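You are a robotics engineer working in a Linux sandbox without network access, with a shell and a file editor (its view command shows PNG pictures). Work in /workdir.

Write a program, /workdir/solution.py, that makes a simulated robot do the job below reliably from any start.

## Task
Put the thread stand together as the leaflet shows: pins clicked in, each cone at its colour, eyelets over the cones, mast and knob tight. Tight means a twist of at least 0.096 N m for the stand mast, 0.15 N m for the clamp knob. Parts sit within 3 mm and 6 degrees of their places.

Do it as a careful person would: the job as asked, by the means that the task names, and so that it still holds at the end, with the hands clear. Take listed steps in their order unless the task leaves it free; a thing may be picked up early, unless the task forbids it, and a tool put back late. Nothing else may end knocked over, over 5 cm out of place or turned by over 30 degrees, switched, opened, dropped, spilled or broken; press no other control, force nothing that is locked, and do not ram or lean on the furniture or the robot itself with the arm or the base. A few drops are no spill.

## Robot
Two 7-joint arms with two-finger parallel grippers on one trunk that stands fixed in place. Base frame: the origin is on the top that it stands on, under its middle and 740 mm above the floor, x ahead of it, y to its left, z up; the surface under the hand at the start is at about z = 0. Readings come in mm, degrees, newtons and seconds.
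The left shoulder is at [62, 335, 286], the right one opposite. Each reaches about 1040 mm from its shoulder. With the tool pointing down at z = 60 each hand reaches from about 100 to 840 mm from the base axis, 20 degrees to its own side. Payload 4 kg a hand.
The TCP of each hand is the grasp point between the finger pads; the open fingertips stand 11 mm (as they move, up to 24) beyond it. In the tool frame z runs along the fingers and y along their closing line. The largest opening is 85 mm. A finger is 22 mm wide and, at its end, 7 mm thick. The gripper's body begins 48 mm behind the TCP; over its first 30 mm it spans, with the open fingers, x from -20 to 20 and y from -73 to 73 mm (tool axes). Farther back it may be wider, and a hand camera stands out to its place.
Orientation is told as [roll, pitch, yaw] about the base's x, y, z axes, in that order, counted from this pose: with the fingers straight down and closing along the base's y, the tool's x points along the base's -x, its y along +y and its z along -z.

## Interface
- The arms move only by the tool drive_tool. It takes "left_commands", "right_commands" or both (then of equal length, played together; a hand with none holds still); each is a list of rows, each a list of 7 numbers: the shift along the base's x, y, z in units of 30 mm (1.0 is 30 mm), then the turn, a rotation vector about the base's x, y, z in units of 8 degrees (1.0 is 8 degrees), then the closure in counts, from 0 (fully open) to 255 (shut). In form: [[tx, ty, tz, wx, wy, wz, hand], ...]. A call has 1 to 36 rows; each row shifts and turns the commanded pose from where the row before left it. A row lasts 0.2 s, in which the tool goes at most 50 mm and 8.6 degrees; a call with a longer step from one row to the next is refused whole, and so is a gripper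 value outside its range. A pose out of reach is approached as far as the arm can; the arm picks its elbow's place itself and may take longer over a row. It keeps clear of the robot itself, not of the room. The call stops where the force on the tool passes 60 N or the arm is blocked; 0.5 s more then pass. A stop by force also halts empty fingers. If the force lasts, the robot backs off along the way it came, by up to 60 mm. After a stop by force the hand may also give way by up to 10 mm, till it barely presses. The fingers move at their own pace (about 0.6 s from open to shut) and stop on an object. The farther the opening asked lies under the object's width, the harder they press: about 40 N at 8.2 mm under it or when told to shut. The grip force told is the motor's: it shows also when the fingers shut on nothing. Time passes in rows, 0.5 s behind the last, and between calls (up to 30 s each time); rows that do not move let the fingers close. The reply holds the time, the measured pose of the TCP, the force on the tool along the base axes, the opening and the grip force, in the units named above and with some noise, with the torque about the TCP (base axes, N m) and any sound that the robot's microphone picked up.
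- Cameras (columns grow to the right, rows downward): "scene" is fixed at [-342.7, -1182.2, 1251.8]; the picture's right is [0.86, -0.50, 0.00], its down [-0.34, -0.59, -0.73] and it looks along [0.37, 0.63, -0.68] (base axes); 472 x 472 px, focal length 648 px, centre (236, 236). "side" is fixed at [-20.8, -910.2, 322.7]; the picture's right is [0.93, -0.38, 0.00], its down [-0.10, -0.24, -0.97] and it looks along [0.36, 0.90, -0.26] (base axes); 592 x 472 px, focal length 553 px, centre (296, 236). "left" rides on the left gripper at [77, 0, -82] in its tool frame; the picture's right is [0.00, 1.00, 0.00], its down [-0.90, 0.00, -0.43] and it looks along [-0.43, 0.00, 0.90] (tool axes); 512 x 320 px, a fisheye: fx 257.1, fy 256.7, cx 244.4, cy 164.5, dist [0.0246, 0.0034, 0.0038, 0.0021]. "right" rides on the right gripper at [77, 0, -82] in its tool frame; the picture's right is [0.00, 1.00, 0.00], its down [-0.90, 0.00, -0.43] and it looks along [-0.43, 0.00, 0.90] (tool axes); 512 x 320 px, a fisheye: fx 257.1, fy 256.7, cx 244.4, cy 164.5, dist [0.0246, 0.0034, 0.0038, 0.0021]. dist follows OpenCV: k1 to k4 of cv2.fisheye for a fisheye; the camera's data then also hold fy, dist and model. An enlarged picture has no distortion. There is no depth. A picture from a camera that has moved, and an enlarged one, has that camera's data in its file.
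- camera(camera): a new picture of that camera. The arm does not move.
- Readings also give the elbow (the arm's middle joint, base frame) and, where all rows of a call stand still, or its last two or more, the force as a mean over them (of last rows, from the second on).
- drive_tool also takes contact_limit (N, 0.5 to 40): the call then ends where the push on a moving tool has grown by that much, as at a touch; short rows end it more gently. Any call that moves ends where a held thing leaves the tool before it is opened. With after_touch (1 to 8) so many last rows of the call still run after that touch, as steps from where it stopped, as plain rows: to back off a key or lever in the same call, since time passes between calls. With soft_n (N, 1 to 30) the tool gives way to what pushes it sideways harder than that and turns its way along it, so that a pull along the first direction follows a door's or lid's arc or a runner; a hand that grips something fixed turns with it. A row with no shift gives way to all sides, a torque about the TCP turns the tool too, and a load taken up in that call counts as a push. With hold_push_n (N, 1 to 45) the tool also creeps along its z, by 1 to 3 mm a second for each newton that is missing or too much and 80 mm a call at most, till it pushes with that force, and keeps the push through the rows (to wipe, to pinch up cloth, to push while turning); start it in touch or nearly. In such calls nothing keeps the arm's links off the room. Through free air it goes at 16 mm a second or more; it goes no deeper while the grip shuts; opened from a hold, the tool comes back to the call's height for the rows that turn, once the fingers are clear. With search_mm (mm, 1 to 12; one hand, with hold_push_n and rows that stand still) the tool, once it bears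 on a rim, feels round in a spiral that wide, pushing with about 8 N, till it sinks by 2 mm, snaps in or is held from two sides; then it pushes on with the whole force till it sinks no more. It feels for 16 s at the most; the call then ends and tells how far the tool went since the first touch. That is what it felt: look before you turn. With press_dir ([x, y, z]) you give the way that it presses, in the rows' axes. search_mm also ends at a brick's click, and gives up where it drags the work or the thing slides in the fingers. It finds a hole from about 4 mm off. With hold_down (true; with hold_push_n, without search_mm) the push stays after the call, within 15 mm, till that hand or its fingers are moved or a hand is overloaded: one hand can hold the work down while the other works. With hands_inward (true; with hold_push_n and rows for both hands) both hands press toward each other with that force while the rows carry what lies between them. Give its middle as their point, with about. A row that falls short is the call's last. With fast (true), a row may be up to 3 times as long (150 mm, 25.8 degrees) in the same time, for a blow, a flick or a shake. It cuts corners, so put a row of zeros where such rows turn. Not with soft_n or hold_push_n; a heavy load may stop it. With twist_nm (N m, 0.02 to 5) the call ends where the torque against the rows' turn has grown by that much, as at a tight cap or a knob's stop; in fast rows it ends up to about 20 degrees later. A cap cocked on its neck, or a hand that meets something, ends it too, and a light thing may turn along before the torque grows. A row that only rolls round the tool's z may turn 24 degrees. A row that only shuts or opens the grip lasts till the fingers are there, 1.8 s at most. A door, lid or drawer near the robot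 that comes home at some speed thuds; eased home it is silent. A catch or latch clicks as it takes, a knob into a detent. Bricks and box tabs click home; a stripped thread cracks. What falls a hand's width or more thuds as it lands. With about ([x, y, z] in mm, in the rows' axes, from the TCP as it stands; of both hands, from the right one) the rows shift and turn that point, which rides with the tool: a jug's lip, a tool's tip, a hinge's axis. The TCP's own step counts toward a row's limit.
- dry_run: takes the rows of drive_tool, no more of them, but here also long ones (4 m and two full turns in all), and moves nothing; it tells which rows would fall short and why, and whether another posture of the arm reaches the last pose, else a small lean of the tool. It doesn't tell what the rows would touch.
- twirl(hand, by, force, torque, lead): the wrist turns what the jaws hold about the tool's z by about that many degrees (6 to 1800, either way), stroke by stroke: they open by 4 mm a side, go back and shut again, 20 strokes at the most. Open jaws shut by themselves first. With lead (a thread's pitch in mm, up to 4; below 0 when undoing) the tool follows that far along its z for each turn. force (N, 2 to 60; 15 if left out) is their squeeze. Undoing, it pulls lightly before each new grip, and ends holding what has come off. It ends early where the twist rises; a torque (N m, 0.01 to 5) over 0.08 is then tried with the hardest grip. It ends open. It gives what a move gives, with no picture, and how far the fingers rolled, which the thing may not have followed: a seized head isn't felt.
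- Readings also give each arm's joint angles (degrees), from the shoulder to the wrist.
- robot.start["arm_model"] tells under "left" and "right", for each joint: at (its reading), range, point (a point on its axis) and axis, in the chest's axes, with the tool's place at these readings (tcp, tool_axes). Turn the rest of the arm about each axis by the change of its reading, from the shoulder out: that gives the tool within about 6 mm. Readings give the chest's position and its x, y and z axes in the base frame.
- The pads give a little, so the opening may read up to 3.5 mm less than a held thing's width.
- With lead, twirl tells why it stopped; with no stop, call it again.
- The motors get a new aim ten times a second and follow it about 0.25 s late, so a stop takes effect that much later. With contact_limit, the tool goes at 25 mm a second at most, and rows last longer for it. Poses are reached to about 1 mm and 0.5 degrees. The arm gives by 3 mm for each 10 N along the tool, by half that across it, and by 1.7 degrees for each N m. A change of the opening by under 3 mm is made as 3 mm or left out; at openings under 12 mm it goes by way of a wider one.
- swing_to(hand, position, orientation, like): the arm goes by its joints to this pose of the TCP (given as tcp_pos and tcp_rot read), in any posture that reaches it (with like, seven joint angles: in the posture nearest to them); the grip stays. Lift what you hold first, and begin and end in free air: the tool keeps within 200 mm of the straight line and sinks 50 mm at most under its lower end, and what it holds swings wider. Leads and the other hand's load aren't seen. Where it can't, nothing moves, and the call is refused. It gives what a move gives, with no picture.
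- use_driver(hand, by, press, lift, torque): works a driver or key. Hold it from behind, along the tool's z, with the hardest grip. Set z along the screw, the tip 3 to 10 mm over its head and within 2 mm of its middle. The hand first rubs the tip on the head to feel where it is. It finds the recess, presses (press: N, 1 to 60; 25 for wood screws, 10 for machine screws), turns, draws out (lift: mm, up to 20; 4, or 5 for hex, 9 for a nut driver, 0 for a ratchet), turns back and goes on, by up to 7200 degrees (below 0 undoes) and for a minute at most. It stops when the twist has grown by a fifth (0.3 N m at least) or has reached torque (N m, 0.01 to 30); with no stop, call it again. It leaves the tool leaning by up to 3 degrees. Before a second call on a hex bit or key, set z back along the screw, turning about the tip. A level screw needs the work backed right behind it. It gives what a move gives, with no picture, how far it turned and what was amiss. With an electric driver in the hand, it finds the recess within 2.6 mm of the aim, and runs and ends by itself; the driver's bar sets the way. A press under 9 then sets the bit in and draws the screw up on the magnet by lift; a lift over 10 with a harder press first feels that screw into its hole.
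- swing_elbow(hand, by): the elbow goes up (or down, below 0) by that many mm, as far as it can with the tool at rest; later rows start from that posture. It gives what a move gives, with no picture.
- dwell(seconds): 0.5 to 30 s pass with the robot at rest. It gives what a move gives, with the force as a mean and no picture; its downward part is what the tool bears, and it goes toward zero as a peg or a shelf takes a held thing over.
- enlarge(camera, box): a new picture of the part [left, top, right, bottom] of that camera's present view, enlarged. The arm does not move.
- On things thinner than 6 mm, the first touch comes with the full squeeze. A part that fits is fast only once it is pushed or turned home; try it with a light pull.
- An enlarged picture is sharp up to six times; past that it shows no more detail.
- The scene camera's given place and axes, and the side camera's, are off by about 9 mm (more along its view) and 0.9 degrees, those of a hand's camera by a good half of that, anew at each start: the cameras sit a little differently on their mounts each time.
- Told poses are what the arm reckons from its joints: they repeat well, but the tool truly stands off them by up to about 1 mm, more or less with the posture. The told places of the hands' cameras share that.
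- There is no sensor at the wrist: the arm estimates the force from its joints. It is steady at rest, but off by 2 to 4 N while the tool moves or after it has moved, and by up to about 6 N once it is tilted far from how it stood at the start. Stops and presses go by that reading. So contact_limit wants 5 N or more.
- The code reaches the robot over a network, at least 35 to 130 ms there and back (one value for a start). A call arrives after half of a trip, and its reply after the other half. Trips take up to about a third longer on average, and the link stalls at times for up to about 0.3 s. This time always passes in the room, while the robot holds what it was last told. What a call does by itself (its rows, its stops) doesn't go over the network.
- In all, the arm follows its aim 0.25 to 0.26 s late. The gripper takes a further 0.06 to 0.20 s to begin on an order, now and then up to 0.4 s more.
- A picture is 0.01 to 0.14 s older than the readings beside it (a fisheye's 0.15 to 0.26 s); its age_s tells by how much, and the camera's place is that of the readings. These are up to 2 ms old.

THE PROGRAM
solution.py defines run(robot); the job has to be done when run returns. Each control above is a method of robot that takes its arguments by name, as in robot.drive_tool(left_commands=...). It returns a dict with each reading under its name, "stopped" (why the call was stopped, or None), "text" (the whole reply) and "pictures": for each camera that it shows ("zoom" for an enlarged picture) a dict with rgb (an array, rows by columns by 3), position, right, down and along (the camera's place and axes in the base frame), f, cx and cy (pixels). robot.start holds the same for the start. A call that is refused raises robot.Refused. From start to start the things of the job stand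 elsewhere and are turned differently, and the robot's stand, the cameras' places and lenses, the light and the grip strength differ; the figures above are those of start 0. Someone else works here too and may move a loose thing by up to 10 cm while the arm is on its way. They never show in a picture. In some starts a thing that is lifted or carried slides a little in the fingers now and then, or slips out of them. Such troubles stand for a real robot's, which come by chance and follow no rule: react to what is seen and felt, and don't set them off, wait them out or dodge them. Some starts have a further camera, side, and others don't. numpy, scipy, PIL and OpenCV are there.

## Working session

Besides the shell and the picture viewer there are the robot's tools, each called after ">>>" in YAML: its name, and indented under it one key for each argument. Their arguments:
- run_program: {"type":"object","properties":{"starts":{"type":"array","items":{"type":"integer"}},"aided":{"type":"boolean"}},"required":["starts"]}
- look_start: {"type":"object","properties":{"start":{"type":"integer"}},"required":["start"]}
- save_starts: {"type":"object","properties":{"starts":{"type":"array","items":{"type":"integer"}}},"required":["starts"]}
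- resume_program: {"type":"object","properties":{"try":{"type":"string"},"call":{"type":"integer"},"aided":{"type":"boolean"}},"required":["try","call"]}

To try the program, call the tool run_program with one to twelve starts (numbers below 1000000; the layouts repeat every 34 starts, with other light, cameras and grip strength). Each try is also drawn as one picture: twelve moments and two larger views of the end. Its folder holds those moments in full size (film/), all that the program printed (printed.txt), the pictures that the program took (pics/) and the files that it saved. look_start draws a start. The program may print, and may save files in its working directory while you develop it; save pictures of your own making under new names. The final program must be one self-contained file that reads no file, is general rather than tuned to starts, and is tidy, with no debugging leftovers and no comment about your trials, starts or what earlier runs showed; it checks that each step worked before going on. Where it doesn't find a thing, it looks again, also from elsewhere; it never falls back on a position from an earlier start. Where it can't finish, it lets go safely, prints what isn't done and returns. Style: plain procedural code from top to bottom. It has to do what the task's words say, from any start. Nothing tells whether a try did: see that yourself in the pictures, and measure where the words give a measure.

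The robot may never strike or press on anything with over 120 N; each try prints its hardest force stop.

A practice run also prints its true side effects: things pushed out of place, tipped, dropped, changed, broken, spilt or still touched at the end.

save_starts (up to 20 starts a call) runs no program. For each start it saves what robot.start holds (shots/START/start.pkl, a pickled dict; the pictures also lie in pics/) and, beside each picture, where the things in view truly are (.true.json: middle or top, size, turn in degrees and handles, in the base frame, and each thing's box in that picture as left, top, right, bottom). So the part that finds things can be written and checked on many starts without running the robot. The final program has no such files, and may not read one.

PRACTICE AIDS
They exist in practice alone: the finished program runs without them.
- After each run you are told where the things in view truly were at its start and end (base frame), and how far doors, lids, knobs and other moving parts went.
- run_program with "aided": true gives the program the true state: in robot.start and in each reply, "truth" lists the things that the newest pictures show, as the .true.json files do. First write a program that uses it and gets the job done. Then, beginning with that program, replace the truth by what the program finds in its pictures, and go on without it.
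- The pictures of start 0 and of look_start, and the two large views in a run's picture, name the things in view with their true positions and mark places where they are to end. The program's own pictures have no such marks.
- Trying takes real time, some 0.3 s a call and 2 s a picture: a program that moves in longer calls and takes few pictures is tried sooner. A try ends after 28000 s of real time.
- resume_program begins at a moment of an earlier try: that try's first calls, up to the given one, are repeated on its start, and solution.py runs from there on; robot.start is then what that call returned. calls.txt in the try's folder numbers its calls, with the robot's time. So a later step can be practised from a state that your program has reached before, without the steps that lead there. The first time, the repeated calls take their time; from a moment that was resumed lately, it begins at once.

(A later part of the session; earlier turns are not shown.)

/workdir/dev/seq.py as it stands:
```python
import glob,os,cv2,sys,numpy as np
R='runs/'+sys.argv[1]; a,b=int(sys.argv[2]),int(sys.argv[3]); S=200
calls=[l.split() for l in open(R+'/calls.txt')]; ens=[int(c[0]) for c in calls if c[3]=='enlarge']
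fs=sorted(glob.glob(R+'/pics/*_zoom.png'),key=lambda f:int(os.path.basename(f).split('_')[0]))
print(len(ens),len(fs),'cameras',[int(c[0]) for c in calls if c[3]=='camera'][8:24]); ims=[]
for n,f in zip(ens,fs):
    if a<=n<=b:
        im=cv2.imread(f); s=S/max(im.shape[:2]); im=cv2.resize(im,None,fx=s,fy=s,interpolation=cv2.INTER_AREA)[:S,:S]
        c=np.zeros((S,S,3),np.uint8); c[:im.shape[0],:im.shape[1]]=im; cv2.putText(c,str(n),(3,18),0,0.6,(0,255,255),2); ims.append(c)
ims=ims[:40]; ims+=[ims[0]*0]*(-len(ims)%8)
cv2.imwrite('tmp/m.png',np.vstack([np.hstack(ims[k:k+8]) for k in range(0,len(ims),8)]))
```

```bash
cd /workdir && cat src/70_handle.py
```

```text
# Handling things

def ease_grip(job, hand):
    """A firm grip squashes a pad's hole. Ease it, while the pad still lies, till it is only just held. Tells if it is."""
    for _ in range(3):
        reply = set_opening(job, hand, PAD_OPENING)
        if -0.7 < reply[hand + "_opening"] - PAD_OPENING < 2.0 and 1.0 < reply[hand + "_gripper_force"] < 6.0:
            return True
    return False


def close_on(job, hand, thing):
    """Shut the fingers. Tells whether they hold a thing of the right width; if not, they open again."""
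    grip = grip_of(thing)
    reply = set_opening(job, hand, 0.0)
    fitting = abs(reply[hand + "_opening"] - grip["width"]) < 3.0 + 0.12 * grip["width"]
    if fitting and reply[hand + "_gripper_force"] > SLACK_GRIP and (thing["kind"] != "pad" or ease_grip(job, hand)):
        return True
    set_opening(job, hand, grip["open"])
    return False


def squared(grip):
    """How closing fingers leave a thing: its axis across their closing line, and midway between them."""
    axis, pinch = grip[1][:, 2], np.array([0.0, 0.0, 12.0])
    turning = turn(np.degrees(np.cross(axis, unit(axis * [1, 0, 1]))))
    return (pinch + turning @ (grip[0] - pinch)) * [1, 0, 1], turning @ grip[1]


def pick(job, hand, thing, poses):
    """Take a thing, with a look at it from afar and one from close by, and lift it clear."""
    was = thing["pose"]
    afar = (4.0 if thing["on"] == "rack" else 9.0, 0.45 if was[1][2, 2] > 0.999 else 0.3, (32.0, 12.0))
    job["opening"][hand] = grip_of(thing)["open"]
    travel(job, hand, poses[-1])
    for width, least, rises in (afar, (2.5, 0.3, (12.0, 0.0))):
        look_at(job, hand, thing, width, least)
        grasp = joined(thing["pose"], relative(was, poses[0]))
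        touched = lead(job, hand, [shifted(grasp, rise * UP) for rise in rises], step=5.0, still=REST, contact_limit=8.0)
        if touched and tool_pose(job, hand)[0][2] > grasp[0][2] + 2.0:
            break
        settle(job, hand, shifted(grasp, (rises[-1] + touched) * UP))
    grip = squared(held_as(thing, tool_pose(job, hand)))
    if tool_pose(job, hand)[0][2] > grasp[0][2] + 2.5 or not close_on(job, hand, thing):
        thing["on"] = None
        job["blocked"].append(grasp)
        job["shunned"][hand].append(grasp)
        nudge(job, hand, 60.0 * UP, step=15.0)
        raise Mishap(f"the fingers did not get hold of the {thing['kind']}")
    thing.update(on=hand, pose=grip, taken=True, finds=[])
    nudge(job, hand, 32.0 * UP, step=6.0)
    overhung = clearance(job, poses[1], grip_of(thing)["width"], np.vstack(trunk_parts(job)), thing) < 2.0
    lead(job, hand, [shifted(poses[-1 if overhung else 1], grasp[0] - poses[0][0])], step=20.0, still=2)
    measure_grip(job, hand)


def put_down(job, hand):
    """Set the held thing down on a free spot of the table, where it has to be sought afresh."""
    thing = held_by(job, hand)
    for _ in range(2):
        poses, _ = plan_place(job, hand, thing, thing["pose"], None)
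        if poses is None:
            raise Mishap(f"there is no place to put the {thing['kind']} down")
        make_room(job, hand, poses)
        travel(job, hand, poses[-1])
        measure_grip(job, hand)
    lead(job, hand, [shifted(poses[0], -2.0 * UP)], step=4.0, still=1, contact_limit=6.0)
    thing.update({"pose": pose_of(job, thing), "on": None, "at tip": False})
    thing.setdefault("spots", []).append(middle_of(SHAPES[thing["kind"]], thing["pose"]))
    set_opening(job, hand, grip_of(thing)["open"])
    lead(job, hand, [poses[-1]], step=10.0)


def step_aside(job, hand, thing, over, centre):
    """A shift from the pose over a point, away from the camera's side, after which nothing in the hand hides that point."""
    shape, toward = SHAPES[thing["kind"]], unit(over[1][:, 0] * [1, 1, 0])
    extent, points = (shape["solid"] @ joined(over, thing["pose"])[1].T @ toward).max(), centre + ring(8.0, 0.0)
    for distance in np.arange(11.0, 60.0, 5.0):
        tool = shifted(over, 6.0 * UP - (extent + distance) * toward)
        eye, held = hand_camera(job, hand, tool)["place"], joined(tool, thing["pose"])
        hidden = hidden_by_fingers({"tool": tool, "opening": job["now"][hand + "_opening"]}, points, eye).any()
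        if "round" in shape:
            hidden |= hidden_by_part(shape["profile"], into(held, points), into(held, eye), 1.0).any()
        if not hidden:
            break
    return tool[0] - over[0]


def bring_over(job, hand, thing, seat):
    """Carry the held thing to its seat, and measure the seat and the grip. Gives the thing's pose as it meets the entry."""
    grip = grip_of(thing)
    poses, _ = plan_place(job, hand, thing, thing["pose"], seat)
    planned = relative(job["base"]["pose"], joined(poses[-1], thing["pose"]))
    make_room(job, hand, poses)
    travel(job, hand, poses[-1])
    look_at(job, hand, job["base"], 9.0, 0.4)
    measure_grip(job, hand)
    entry = joined(job["base"]["pose"], (np.r_[seat[:2], grip["entry"]], planned[1]))
    high = holding_pose(joined(job["base"]["pose"], planned), thing["pose"])
    if not grip["ring"] or (thing["kind"] in RODS and level_pitch(thing["pose"]) < -32.0):
        lead(job, hand, [high], step=15.0)
        return entry
    over = holding_pose(shifted(entry, HOVER * UP), thing["pose"])
    beside = step_aside(job, hand, thing, over, entry[0])
    lead(job, hand, [shifted(high, beside), shifted(over, beside)], step=20.0, still=REST)
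    found = find_ring(job, hand, entry[0], grip["ring"], 4.0)
    entry = entry if found is None else (found, entry[1])
    lead(job, hand, [holding_pose(shifted(entry, (HOVER + 6.0) * UP), thing["pose"])], step=15.0)
    return entry


def thread_on(job, hand, thing, entry):
    """Lower the held thing till it has entered. Where it meets a rim, look at the grip again and try gently to the side.

    A leaning hand's camera judges distance poorly, so the tries then spread farther along its view."""
    closing, pitch = unit(holding_pose(entry, thing["pose"])[1][:, 1] * [1, 1, 0]), level_pitch(thing["pose"])
    spread = 1.0 + abs(pitch) / 14.0
    tries = [(1.6 * i + 0.8 * j, 1.4 * j) for i in range(-6, 7) for j in range(-2, 3)]
    tries.sort(key=lambda aside: math.hypot(aside[0] / spread, aside[1]))
    for count, (along, across) in enumerate(tries[:1] + tries[:19]):
        start = holding_pose(shifted(entry, along * np.cross(closing, UP) + across * closing + HOVER * UP), thing["pose"])
        lead(job, hand, [start], step=10.0, still=2)
        settle(job, hand, start, thing["pose"][0])
        nudge(job, hand, -(HOVER + grip_of(thing)["dip"]) * UP, step=1.0, still=2, contact_limit=5.0)
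        sunk = entry[0][2] - pose_of(job, thing)[0][2]
        if sunk > 3.0:
            return
        nudge(job, hand, (sunk + HOVER + 16.0 * (count % 5 == 0)) * UP, step=8.0, still=REST * (count % 5 == 0))
        if count % 5 == 0 and measure_grip(job, hand) > 0.55 and abs(level_pitch(thing["pose"]) - pitch) > 5.0:
            break
    raise Mishap(f"the {thing['kind']} does not go on")


def thread_pad(job, hand, pad, entry):
    """Put a pad over its pin's tip in one quick move and look whether it went on, or came loose there.

    A miss shifts it in the fingers. The next try then aims a little to the side, if need be with a new grip."""
    was, misses = pad["pose"], pad.get("misses", 0)
    aside = holding_pose(entry, was)[1] @ PAD_AIMS[misses % len(PAD_AIMS)]
    start = holding_pose(shifted(entry, np.r_[aside[:2], 1.5]), was)
    lead(job, hand, [shifted(start, 0.5 * UP)], step=5.0, still=2)
    settle(job, hand, start, was[0], 0.2)
    pad["at tip"] = True
    reply = drive(job, hand, [shifted(aimed_pose(job, hand), -(1.5 + grip_of(pad)["dip"]) * UP)], still=2)
    share = measure_grip(job, hand)
    place, axes = pose_of(job, pad)
    if (entry[0][2] - place[2] > 2.5 and axes[2, 2] > 0.94) if share > 0.55 else reply[hand + "_gripper_force"] < SLACK_GRIP:
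        pad["pose"] = was
        return
    pad["misses"] = misses + 1
    lead(job, hand, [shifted(start, 10.0 * UP)], step=2.0, still=REST)
    if measure_grip(job, hand) < 0.9 or misses % 2 or pose_of(job, pad)[1][2, 2] < 0.995:
        job["shunned"][hand].append(start)
        put_down(job, hand)
    raise Mishap("the pad missed its pin")


def let_go(job, hand, thing, seat):
    """Open the fingers round a seated thing and draw them up clear of it."""
    thing.update(on="stand", pose=upright(*seat))
    nudge(job, hand, max(0.0, tool_pose(job, hand)[0][2] - aimed_pose(job, hand)[0][2]) * UP, contact_limit=40.0)
    set_opening(job, hand, grip_of(thing)["open"] - 4.0)
    top = max(grip_of(thing)["entry"], seat[2] + height_of(thing))
    nudge(job, hand, (top + 60.0 - aimed_pose(job, hand)[0][2]) * UP, step=15.0, still=REST)


def reach_in(job, hands, options, opening, without, guide):
    """Bring the handiest of some empty hands to a pose at a thing that guides it, after a look at that thing.

    Each option lists that pose and the approach to it. Gives the hand and the option's poses as corrected."""
    points = obstacles(job, without, None if len(hands) > 1 else other(hands[0]))
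    choices = [(*easiest(job, hand, options, opening, points, BASE_TOP), hand) for hand in hands]
    poses, _, hand = min(choices, key=lambda entry: entry[1])
    if poses is None:
        raise Mishap(f"no hand gets to its place at the {guide['kind']}")
    if len(hands) > 1:
        ease_arm(job, hand)
        make_room(job, hand, poses)
    job["opening"][hand], was = opening, guide["pose"]
    travel(job, hand, poses[-1])
    look_at(job, hand, guide, 6.0, 0.3)
    poses = [joined(guide["pose"], relative(was, pose)) for pose in poses]
    if lead(job, hand, poses[::-1], step=5.0, still=2, contact_limit=8.0):
        job["shunned"][hand].append(poses[0])
        raise Mishap(f"the {hand} hand met something at the {guide['kind']}")
    settle(job, hand, poses[0])
    return hand, poses


def shove(job, thing):
    """Push a thing that no hand can take to where it has more room. Either way it has to be sought afresh."""
    hands, without = empty_hands(job), [thing] + [job["base"]] * bool(solid_of(job, thing)[:, 2].min() > 12.0)
    points = obstacles(job, without)
    for way, length in shoves(job, thing, points):
        options = shove_options(thing, way, length)
        if any(easiest(job, hand, options, 0.0, points, BASE_TOP)[0] for hand in hands):
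            hand, _ = reach_in(job, hands, options, 0.0, without, thing)
            thing.update(pose=shifted(thing["pose"], length * way), on=None, finds=[])
            nudge(job, hand, 12.0 * UP - 5.0 * way, step=4.0)
            nudge(job, hand, 80.0 * UP, step=15.0)
            return
    thing["on"] = None
    raise Mishap(f"no hand can take the {thing['kind']}")
```

```bash
cd /workdir && cat src/60_search.py
```

```text
# Looking

def raise_hands(job):
    """Lift both hands, untwist the wrists and bring each in front of its own column."""
    for hand in HANDS:
        place, axes = tool_pose(job, hand)
        drive(job, hand, [(np.r_[place[:2], max(place[2], 430.0)], axes)])
    for hand in HANDS:
        place, axes = aimed_pose(job, hand)
        roll = (job["now"][hand + "_joint angles"] * job["mirror"][hand])[6]
        drive(job, hand, [(place, turn([0, 0, roll * k / 4]) @ axes) for k in (1, 2, 3)])
        drive(job, hand, arcs(job, hand, [polar(job, hand, aimed_pose(job, hand)), np.array([0.0, 300.0, 780.0, 0, 0, 0])]))


def empty_hands(job):
    """The hands that hold nothing, with their fingers set to open wide on the next move."""
    hands = [hand for hand in HANDS if not held_by(job, hand)]
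    job["opening"].update(dict.fromkeys(hands, WIDE))
    return hands


def overview(job, variant):
    """Pictures of the whole table from high above; each variant is taken from other places."""
    swing, twist = ((0.0, 0.0), (-14.0, 65.0), (-28.0, -65.0))[variant % 3]
    pictures = []
    for hand in empty_hands(job):
        ease_arm(job, hand)
        outward = np.sign(job["shoulder"][hand][1])
        poses = [from_polar(job, hand, outward * (bearing + swing), radius, 735.0, twist, pitch if variant % 3 == 0 else 0.0)
                 for bearing, radius, pitch in ((0, 300, 0), (0, 435, 20), (-28, 462, 20), (-55, 352, 0))]
        if variant % 3:
            poses = [from_polar(job, hand, outward * 25.0, 290.0, 700.0, twist)] + poses
        behind = from_polar(job, hand, -outward * 145.0, 290.0, 500.0)
        if job["edges"] and all(normal @ behind[0] < level for normal, level in job["edges"]):
            poses.append(behind)
        make_room(job, hand, poses)
        for pose in poses:
            if clearance(job, pose, 85.0, obstacles(job)) > 20.0:
                with contextlib.suppress(Mishap):
                    travel(job, hand, pose)
                    pictures.append(take_picture(job, hand))
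    return pictures


def take_stock(job, view, things, least=0.55):
    """Seek the things in a view of the table. Those that are found stand on the table from then on."""
    for thing in things:
        thing["on"] = None
    for thing in things:
        pose, sure = spot(job, view, thing["kind"], obstacles(job))
        if sure > least:
            thing.update(pose=pose, on="table")


def find_edges(job, view):
    """Note the table's edges as outward normals and distances.

    There may be walls beyond the far ones, but for the side that the leaflet is read from."""
    wood = cv2.morphologyEx((layer(view, "wood", 0) > 0.7).astype(np.uint8), cv2.MORPH_OPEN, np.ones((7, 7), np.uint8))
    _, labels, sizes, _ = cv2.connectedComponentsWithStats(wood)
    top = view["grid"][labels == 1 + sizes[1:, cv2.CC_STAT_AREA].argmax()]
    slant = cv2.minAreaRect(top[:, :2].astype(np.float32))[2]
    job["edges"] = []
    for normal, along, _ in (turn([0, 0, slant + 90 * k]).T for k in range(4)):
        strips = np.round(top @ along / 20.0)
        job["edges"].append((normal, np.median([(top[strips == strip] @ normal).max() for strip in np.unique(strips)])))
    leaflets = [thing for thing in job["things"] if thing["kind"] == "leaflet" and thing["on"]]
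    fronts = [[-1.0, 0.0, 0.0]] + [-leaflet["pose"][1][:, 1] for leaflet in leaflets]
    job["walls"] = [(normal, level + 10.0) for normal, level in job["edges"] if level > 300.0 and max(fronts @ normal) < 0.8]


def calibrate(job, hand):
    """Look at the base from many sides, near and far, to learn how this hand's camera sits."""
    base, pictures = job["base"], []
    middle, along = out_of(base["pose"], np.array([0, 14, 20.0])), base["pose"][1][:, 0]
    bearing = heading(middle - job["shoulder"][hand])
    views = []
    for offset, twist, distance, pitch in ((0, 0, 300, 0), (70, -80, 260, 0), (-70, -80, 160, 0), (0, 0, 150, 0),
                                           (0, 0, 200, -22), (70, 80, 160, 0), (-70, 80, 260, 0), (0, 0, 280, 15)):
        aim, axes = middle + offset * along, tool_axes(bearing + 180.0 + twist, pitch)
        pose = (aim - distance * axes[:, 2], axes)
        if posture(job, hand, pose)[2] > 0.0 and clearance(job, pose, 85.0, obstacles(job)) > 30.0:
            views.append((aim, pose))
    if len(views) < 3:
        raise Mishap(f"the {hand} hand cannot get a good look at the base")
    make_room(job, hand, [pose for _, pose in views])
    for aim, pose in views:
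        travel(job, hand, pose)
        pictures.append(take_picture(job, hand, aim + np.outer([-60, 60], along), 70))
    pose = base["pose"]
    for count in (1, 3, len(pictures)):
        pose, miss = fit_mount(job, hand, pictures[:count], pose)
    if miss > 1.5:
        raise Mishap(f"the {hand} camera's pictures of the base do not agree")
    base["pose"] = pose


def mark_colours(view, base):
    """The colours of the base's marks, in the order of its seats."""
    marks = [out_of(base, box_points([x - 8, -38.5, BASE_TOP], [x + 8, -38.5, BASE_TOP], 4.0)) for x in SEATS]
    cells = [(mark - view["grid"][0, 0]) / CELL for mark in marks]
    return max(itertools.permutations(COLOURS), key=lambda colours: sum(
        sample(layer(view, colour, BASE_TOP), mark[None, :, 1::-1]).mean() for colour, mark in zip(colours, cells)))


def survey(job, variant):
    """Calibrate both cameras and find everything on the table."""
    pictures = overview(job, variant)
    fixtures = [thing for thing in job["things"] if thing["kind"] in ("base", "leaflet", "rack")]
    view = table_view(job, pictures, *TABLE_REACH)
    find_edges(job, view)
    take_stock(job, view, fixtures, 0.1)
    if job["base"]["on"] is None:
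        raise Mishap("the base is not to be seen")
    for hand in HANDS[::-1]:
        calibrate(job, hand)
    view = table_view(job, pictures, *TABLE_REACH)
    find_edges(job, view)
    take_stock(job, view, [thing for thing in job["things"] if thing["kind"] not in ("pin", "mast")])
    if any(thing["on"] is None for thing in fixtures):
        raise Mishap("the base, the rack or the leaflet is not to be seen")
    job["colours"] = mark_colours(view, job["base"]["pose"])
    racked = [thing for thing in job["things"] if thing["kind"] in ("pin", "mast")]
    for thing, x in zip(racked, (*RACK_PINS, RACK_MAST)):
        home = joined(fixtures[2]["pose"], upright(x, 0, 6))
        thing.update(pose=home, home=home, on="rack")


def look_round(job, point, reach):
    """Pictures of what is within some reach of a point, from up to three sides."""
    points, tours, pictures = obstacles(job), [], []
    for hand in empty_hands(job):
        bearing, tour = heading(point - job["shoulder"][hand]), []
        for twist in (-95.0, 0.0, 95.0):
            turns = [turn([0, 0, bearing]) @ turn([0, -lean, 0]) @ tool_axes(180.0 + twist) for lean in (0, -15, 15, -30, 30)]
            options = [[(point + axes @ [aside, 0.0, -distance], axes)]
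                       for axes in turns for distance, aside in ((215, 50), (305, 60), (255, 0))]
            tour.append(easiest(job, hand, options, 85.0, points, limit=100.0))
        tours.append((sum(cost for _, cost in tour), hand, [poses[0] for poses, _ in tour if poses]))
    for _, hand, poses in sorted(tours, key=lambda tour: tour[0]):
        for pose in poses if len(pictures) < 2 else []:
            with contextlib.suppress(Mishap):
                ease_arm(job, hand)
                make_room(job, hand, poses)
                travel(job, hand, pose)
                pictures.append(take_picture(job, hand, point, reach))
    return pictures


def seen_in_place(job, thing):
    """Whether a missing thing is at its seat, perched on the pin there, or still in the rack. If so, that is noted."""
    shape, seat, guesses = SHAPES[thing["kind"]], thing.get("seat"), []
    if seat is not None and not part_at(job, thing["kind"], seat):
        guesses.append((joined(job["base"]["pose"], upright(*seat)), "stand"))
        if grip_of(thing)["entry"] == PIN_TOP:
            guesses.append((joined(job["base"]["pose"], upright(*seat[:2], PIN_TOP)), "table"))
    if "home" in thing:
        guesses.append((thing["home"], "rack"))
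    for pose, on in guesses:
        pictures = look_round(job, middle_of(shape, pose), 25.0 + shape["size"] / 2.0)
        screens = screens_for(job, {"pose": pose, "on": "rack" if on == "rack" else None})
        found, share = (fit_leaning(job, pictures, shape, pose, screens) if on == "rack"
                        else fit_freely(job, pictures, shape, pose, 5.0, screens))
        near = math.dist(found[0][:2], pose[0][:2]) < 3.5 and -6.0 < found[0][2] - pose[0][2] < 10.0
        if share > (0.45 if on == "rack" else 0.55) and (near or on == "table"):
            thing.update(pose=upright(*seat) if on == "stand" else found, on=on)
            return True
    return False


def spot_lost(job, pictures, low, high, kind, tried=()):
    """Where a lost thing is on a stretch of the table, away from the poses that were tried, and how sure that is.

    Known things that it could be taken for are left out of the pictures. A cone's colour is only met on the leaflet."""
    known = [thing for thing in job["things"] if thing["on"] not in (None, *HANDS) and thing is not job["base"]
             and ("cone" not in kind or thing["kind"] == "leaflet")]
    tried = [*tried, *(pose_of(job, thing) for thing in known if thing["kind"] == kind == "pin")]
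    taken = np.vstack(trunk_parts(job) + [out_of(pose, SHAPES[kind]["solid"]) for pose in tried])
    return spot(job, table_view(job, pictures, low, high, known), kind, taken, kind != "base")


def seek_near(job, thing, point):
    """Seek a thing round a point, and again more closely where it seems to lie. Gives its pose there and how sure that is.

    A place at which it was found before, but could not be taken, counts for less."""
    kind, shape, found = thing["kind"], SHAPES[thing["kind"]], (None, 0.0)
    point = np.r_[point[:2], BASE_TOP]
    for reach in np.array([150.0, 50.0]) + shape["size"] / 2.0:
        pictures = look_round(job, point, reach)
        if not pictures:
            break
        rivals = [spot_lost(job, pictures, point - reach, point + reach, kind)]
        if found[0]:
            pose, share = fit_freely(job, pictures, shape, found[0], 5.0, screens_for(job, dict(thing, pose=found[0])))
            rivals.append((pose, min((found[1] + share) / 2.0, share) * (not in_base(job, shape, pose))))
        found = max(rivals, key=lambda entry: entry[1])
        if found[1] < 0.15:
            break
        point = middle_of(shape, found[0])
        if found[1] > 0.85 and found[0][1][2, 2] > 0.999:
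            break
    return found[0], found[1] * 0.75 ** sum(np.linalg.norm(point - place) < 15.0 for place in thing.get("finds", []))


def find_again(job, thing):
    """Seek a thing that is not where it was: round its last place first, then all over the table from new places."""
    kind, shape = thing["kind"], SHAPES[thing["kind"]]
    finds = [(None, 0.0) if thing["pose"] is None else seek_near(job, thing, middle_of(shape, thing["pose"]))]
    if finds[0][1] < 0.7 and thing["pose"] is not None and seen_in_place(job, thing):
        return
    for _ in range(2):
        if max(sure for _, sure in finds) > FOUND:
            break
        job["overviews"] += 1
        pictures, tried = overview(job, job["overviews"]), [pose for pose, sure in finds if sure > 0.15]
        for _ in range(2):
            pose, sure = spot_lost(job, pictures, *TABLE_REACH, kind, tried)
            if sure < 0.2 or finds[-1][1] > FOUND:
                break
            finds.append(seek_near(job, thing, middle_of(shape, pose)))
            tried.append(pose)
    pose, sure = max(finds, key=lambda entry: entry[1])
    if sure < 0.15:
        raise Mishap(f"the {kind} is not to be found")
    thing.update(pose=pose, on="table", finds=thing.get("finds", []) + [middle_of(shape, pose)])


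def look_at(job, hand, thing, width, least):
    """Fit a resting thing in an enlarged picture. It counts as lost if too little of it is there.

    The hand truly stands a little higher or lower than told, so where that matters the height is fitted too."""
    shape, screens = SHAPES[thing["kind"]], screens_for(job, thing)
    picture = take_picture(job, hand, out_of(thing["pose"], shape["solid"]), width + 4.0)
    pose, share = fit_on_table(job, [picture], shape, thing["pose"], width, screens)
    if share < least:
        thing["on"] = None
        raise Mishap(f"the {thing['kind']} is not where it was")
    if thing["kind"] in ("base", "pad") and share > 0.7:
        pose, _ = refine_pose(job, [picture], shape, pose, np.eye(6)[[0, 1, 2, 5]], screens, 1.5)
    thing["pose"] = pose


def find_ring(job, hand, centre, radius, width):
    """The middle of a level ring-shaped edge near a point, or None."""
    picture = take_picture(job, hand, centre, radius + width + 8.0)
    pose, share = fit_on_table(job, [picture], {"edges": circle([0, 0, 0], radius, 40), "round": True}, upright(*centre), width)
    return pose[0] if share > 0.6 else None


def find_lean(job, pin):
    """How far the top of a pin that stands loose in its hole is aside of the hole, and whether that could be seen."""
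    shape, pose = SHAPES["pin"], shifted(pose_of(job, pin), CATCH * UP)
    pictures = look_round(job, middle_of(shape, pose), 75.0)
    found, share = fit_leaning(job, pictures, shape, pose, screens_for(job, pin))
    return (out_of(found, height_of(pin) * UP) - pose[0]) * [1, 1, 0] * (share > 0.3), share > 0.3


def confirm(job, hand, thing):
    """Check that a thing is at its seat, where the guide bar may droop and swing. Gives its pose in the stand's frame."""
    shape, pose = SHAPES[thing["kind"]], pose_of(job, thing)
    picture = take_picture(job, hand, out_of(pose, shape["solid"]), 12.0)
    droops, swings = ((0.0, 8.5), np.arange(-30.0, 31.0, 3.0)) if thing["kind"] == "bar" else ((0.0,), (0.0,))
    seen, share = pose, 0.0
    for swing in sorted(swings, key=abs):
        swung = joined(pose, upright(0, 0, 0, swing))
        guesses = [joined(swung, (droop * np.array([0.0, 0.12, 0.14]), turn([droop, 0, 0]))) for droop in droops]
        fits = [fit_freely(job, [picture], shape, guess, 3.0, screens_for(job, thing)) for guess in guesses]
        seen, share = max([(seen, share), *fits], key=lambda entry: entry[1])
        if share > 0.85:
            break
    if share < 0.5:
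        thing.update(pose=pose, on=None)
        raise Mishap(f"the {thing['kind']} is not to be seen at its seat")
    return relative(job["base"]["pose"], seen)
```

View /workdir/runs/060_start200/film.png

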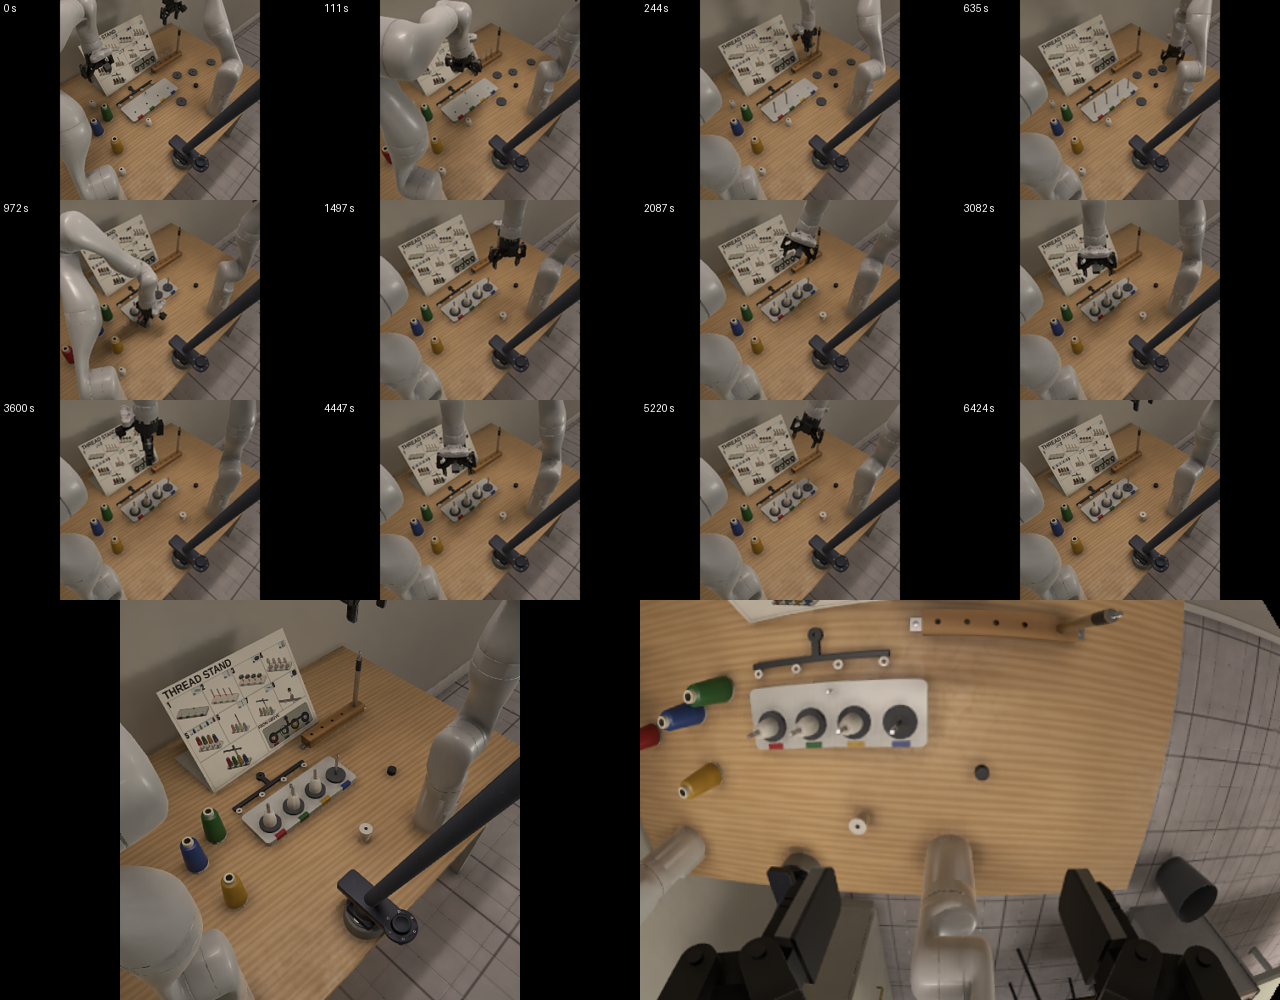

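```bash
cd /workdir && awk '$3=="s" && $2>950 && $2<1500' runs/060_start200/calls.txt | grep -v "dry_run" | cut -c1-80 | awk '{printf "%s:%s:%s ", $1,$2,substr($4,1,3)} END {print ""}'; python3 dev/seq.py 060_start200 640 1250; cat src/80_steps.py | sed -n 1,110p
```

```text
549:952.0:dri 550:955.6:dri 551:956.4:dri 552:958.0:dri 553:960.8:dri 554:961.0:enl 556:966.6:dri 557:966.7:enl 558:971.9:dri 559:972.0:enl 560:974.3:dri 561:975.5:dri 562:977.3:dri 563:979.1:dri 564:981.0:dri 565:982.4:dri 566:984.2:dri 568:990.3:dri 570:995.9:dri 571:996.0:enl 573:999.5:dri 574:1001.5:swi 576:1005.2:dri 577:1005.3:enl 579:1009.5:dri 580:1009.6:enl 582:1025.5:dri 584:1031.7:dri 585:1031.8:enl 587:1037.1:dri 588:1039.1:swi 590:1042.3:dri 591:1042.4:enl 593:1046.5:dri 594:1046.7:enl 596:1060.9:dri 598:1068.7:dri 599:1068.8:enl 600:1074.0:dri 601:1075.2:dri 602:1076.4:dri 603:1077.7:dri 604:1078.9:dri 605:1080.2:dri 606:1080.2:enl 607:1082.5:dri 608:1083.7:dri 609:1084.9:dri 610:1086.1:dri 611:1087.3:dri 612:1089.1:dri 613:1090.9:dri 614:1092.7:dri 615:1092.8:enl 617:1098.3:dri 618:1098.4:enl 619:1098.6:enl 620:1100.8:dri 621:1100.9:enl 622:1102.0:dri 623:1103.2:dri 624:1106.6:dri 625:1110.2:dri 626:1111.0:dri 627:1112.8:dri 628:1115.6:dri 629:1115.7:enl 631:1126.1:dri 633:1131.0:dri 634:1131.1:enl 635:1138.9:dri 636:1140.3:dri 637:1141.5:dri 638:1142.7:dri 639:1143.9:dri 640:1145.3:dri 641:1147.1:dri 643:1152.0:dri 644:1152.1:enl 646:1157.9:dri 647:1158.7:swi 649:1162.5:dri 650:1162.6:enl 652:1166.7:dri 653:1166.8:enl 655:1188.6:dri 656:1188.7:enl 658:1194.5:dri 659:1195.5:swi 661:1199.1:dri 662:1199.2:enl 664:1202.8:dri 665:1203.9:swi 667:1207.1:dri 668:1207.2:enl 670:1218.6:dri 671:1218.7:enl 672:1226.5:dri 673:1231.1:dri 674:1232.3:dri 675:1233.5:dri 676:1234.9:dri 677:1236.7:dri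 679:1242.5:dri 681:1246.4:dri 682:1246.5:enl 684:1249.4:dri 685:1252.4:swi 687:1256.8:dri 688:1256.8:enl 690:1261.8:dri 691:1261.9:enl 693:1281.9:dri 694:1283.3:swi 696:1286.4:dri 697:1286.5:enl 699:1291.1:dri 700:1291.2:enl 702:1295.3:dri 703:1296.5:swi 705:1302.1:dri 706:1302.2:enl 708:1316.1:dri 709:1317.0:swi 711:1321.8:dri 712:1321.8:enl 713:1329.7:dri 714:1331.1:dri 715:1332.3:dri 716:1333.7:dri 717:1335.5:dri 719:1340.3:dri 720:1340.4:enl 722:1345.0:dri 723:1345.1:enl 725:1350.4:dri 726:1350.5:enl 728:1372.1:dri 729:1373.3:swi 731:1376.5:dri 732:1376.6:enl 734:1381.2:dri 735:1381.2:enl 737:1385.6:dri 738:1387.0:swi 740:1392.8:dri 741:1392.9:enl 743:1407.9:dri 744:1409.0:swi 746:1412.9:dri 747:1413.0:enl 748:1420.9:dri 749:1422.3:dri 750:1423.8:dri 751:1425.6:dri 753:1429.0:dri 754:1429.1:enl 756:1433.7:dri 757:1433.9:enl 759:1439.2:dri 760:1439.3:enl 762:1458.4:dri 763:1459.6:swi 765:1462.7:dri 766:1462.8:enl 768:1467.4:dri 769:1467.5:enl 771:1471.4:dri 772:1472.6:swi 774:1478.5:dri 775:1478.6:enl 777:1493.6:dri 778:1494.4:swi 780:1497.4:dri 781:1497.5:enl 
446 446 cameras [31, 34, 267, 270, 273, 276, 281, 284, 287, 290, 293, 870, 873, 876, 879, 884]


# The steps of the job

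def choose(job, parts, seat):
    """Which part to take next, with which hand and in which ways, and whether it goes to the seat or to a better spot first.

    A part that was dropped may be in the way, so it has the first turn; on the base it has to go before any other."""
    parts = [thing for thing in parts if thing["on"] in ("table", "rack")]
    parts = [thing for thing in parts if thing["on"] == "table" and on_base(job, thing)] or parts
    choices = [(400.0 * (not thing.get("taken")) + 250.0 * (goal is None), thing, goal)
               for thing in parts for goal in (seat, None)]
    least, best = np.inf, (next((thing for thing in parts if thing["on"] == "table"), None), None, None, None, None)
    for extra, thing, goal in sorted(choices, key=lambda choice: choice[0]):
        cost, hand, picking, placing = plan(job, thing, goal, least - extra)
        if hand:
            least, best = cost + extra, (thing, hand, picking, placing, goal)
    return best


def take_up(job, hand, thing, picking, placing):
    ease_arm(job, hand)
    make_room(job, hand, picking + placing)
    pick(job, hand, thing, picking)


def make_way(job, thing):
    """Make room round a thing that no hand can take: set a part next to it elsewhere, or else push the thing itself away."""
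    solid = cKDTree(solid_of(job, thing))
    parts = [(solid.query(solid_of(job, part))[0].min(), part) for part in job["things"]
             if part is not thing and part["on"] == "table" and part["kind"].split()[-1] in GRIPS]
    for _, part in sorted((entry for entry in parts if entry[0] < 45.0), key=lambda entry: entry[0]):
        _, hand, picking, placing = plan(job, part, None)
        if hand:
            take_up(job, hand, part, picking, placing)
            put_down(job, hand)
            return
    shove(job, thing)


def take_part(job, kind, seat):
    """Get a part of a kind into a hand so that it can go to its seat, if need be by way of a better spot on the table.

    Whatever has been lost is sought first. Gives that part, or the one that turns out to be at the seat already."""
    for _ in range(6):
        parts = [thing for thing in job["things"] if thing["kind"] == kind and thing["on"] != "stand"]
        for thing in job["things"]:
            wanted = thing["kind"] == kind
            if wanted and thing["on"] in HANDS and plan_place(job, thing["on"], thing, thing["pose"], seat)[0]:
                thing["seat"] = seat
                return thing
            if thing["on"] in HANDS:
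                put_down(job, thing["on"])
            if thing["on"] is None and (thing["pose"] is not None or wanted and all(part["on"] is None for part in parts)):
                find_again(job, thing)
        if part_at(job, kind, seat):
            return part_at(job, kind, seat)
        thing, hand, picking, placing, goal = choose(job, parts, seat)
        if thing is None:
            raise Mishap(f"no hand can take the {kind}")
        if hand is None:
            make_way(job, thing)
            continue
        take_up(job, hand, thing, picking, placing)
        if goal is None:
            put_down(job, hand)
    raise Mishap(f"the {kind} cannot be brought to its seat")


def fetch(job, kind, seat):
    """Start a part of a kind into its seat. Gives the hand that still holds it (None if it was there before) and the part."""
    thing = take_part(job, kind, seat)
    if thing["on"] == "stand":
        return None, thing
    hand = thing["on"]
    entry = bring_over(job, hand, thing, seat)
    job["heard"] = ""
    (thread_pad if kind == "pad" else thread_on)(job, hand, thing, entry)
    return hand, thing


def push_home(job, hand, lowest):
    """Press down in short pushes till a click is heard, the push is hard, or the tool is at its lowest. Tells of the click."""
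    for _ in range(24):
        if "snap" in job["heard"] or job["now"][hand + "_force"][2] > 50.0 or tool_pose(job, hand)[0][2] < lowest:
            break
        nudge(job, hand, -3.0 * UP, step=1.0, contact_limit=30.0)
    if "snap" in job["heard"]:
        nudge(job, hand, -1.5 * UP, step=1.0, contact_limit=30.0)
    return "snap" in job["heard"]


def point_at_pin(job, seat, rise):
    """Bring shut fingertips over the pin at a seat. Gives the hand, its pose there and its pose higher up."""
    top = out_of(job["base"]["pose"], np.r_[seat[:2], PIN_TOP + fingertip(0.0)])
    options = [[(top + height * UP, tool_axes(yaw)) for height in (rise, 80.0)] for yaw in np.arange(0.0, 360.0, 15.0)]
    return reach_in(job, empty_hands(job), options, 0.0, seated(job, seat), job["base"])


def press_pin(job, pin, seat):
    """Draw the top of a pin upright with the shut fingertips and press it in.

    Without a click, it is home if it stood upright before and bears a hard push at its proper height."""
    lean, seen = find_lean(job, pin)
    hand, poses = point_at_pin(job, seat, 9.0)
    home, job["heard"] = shifted(poses[0], -9.0 * UP), ""
    lead(job, hand, [shifted(poses[0], lean), shifted(home, lean), home], step=1.5, contact_limit=30.0)
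    clicked = push_home(job, hand, home[0][2] - 5.0)
    above_home = tool_pose(job, hand)[0][2] - home[0][2]
    lead(job, hand, [poses[-1]], step=15.0)
```

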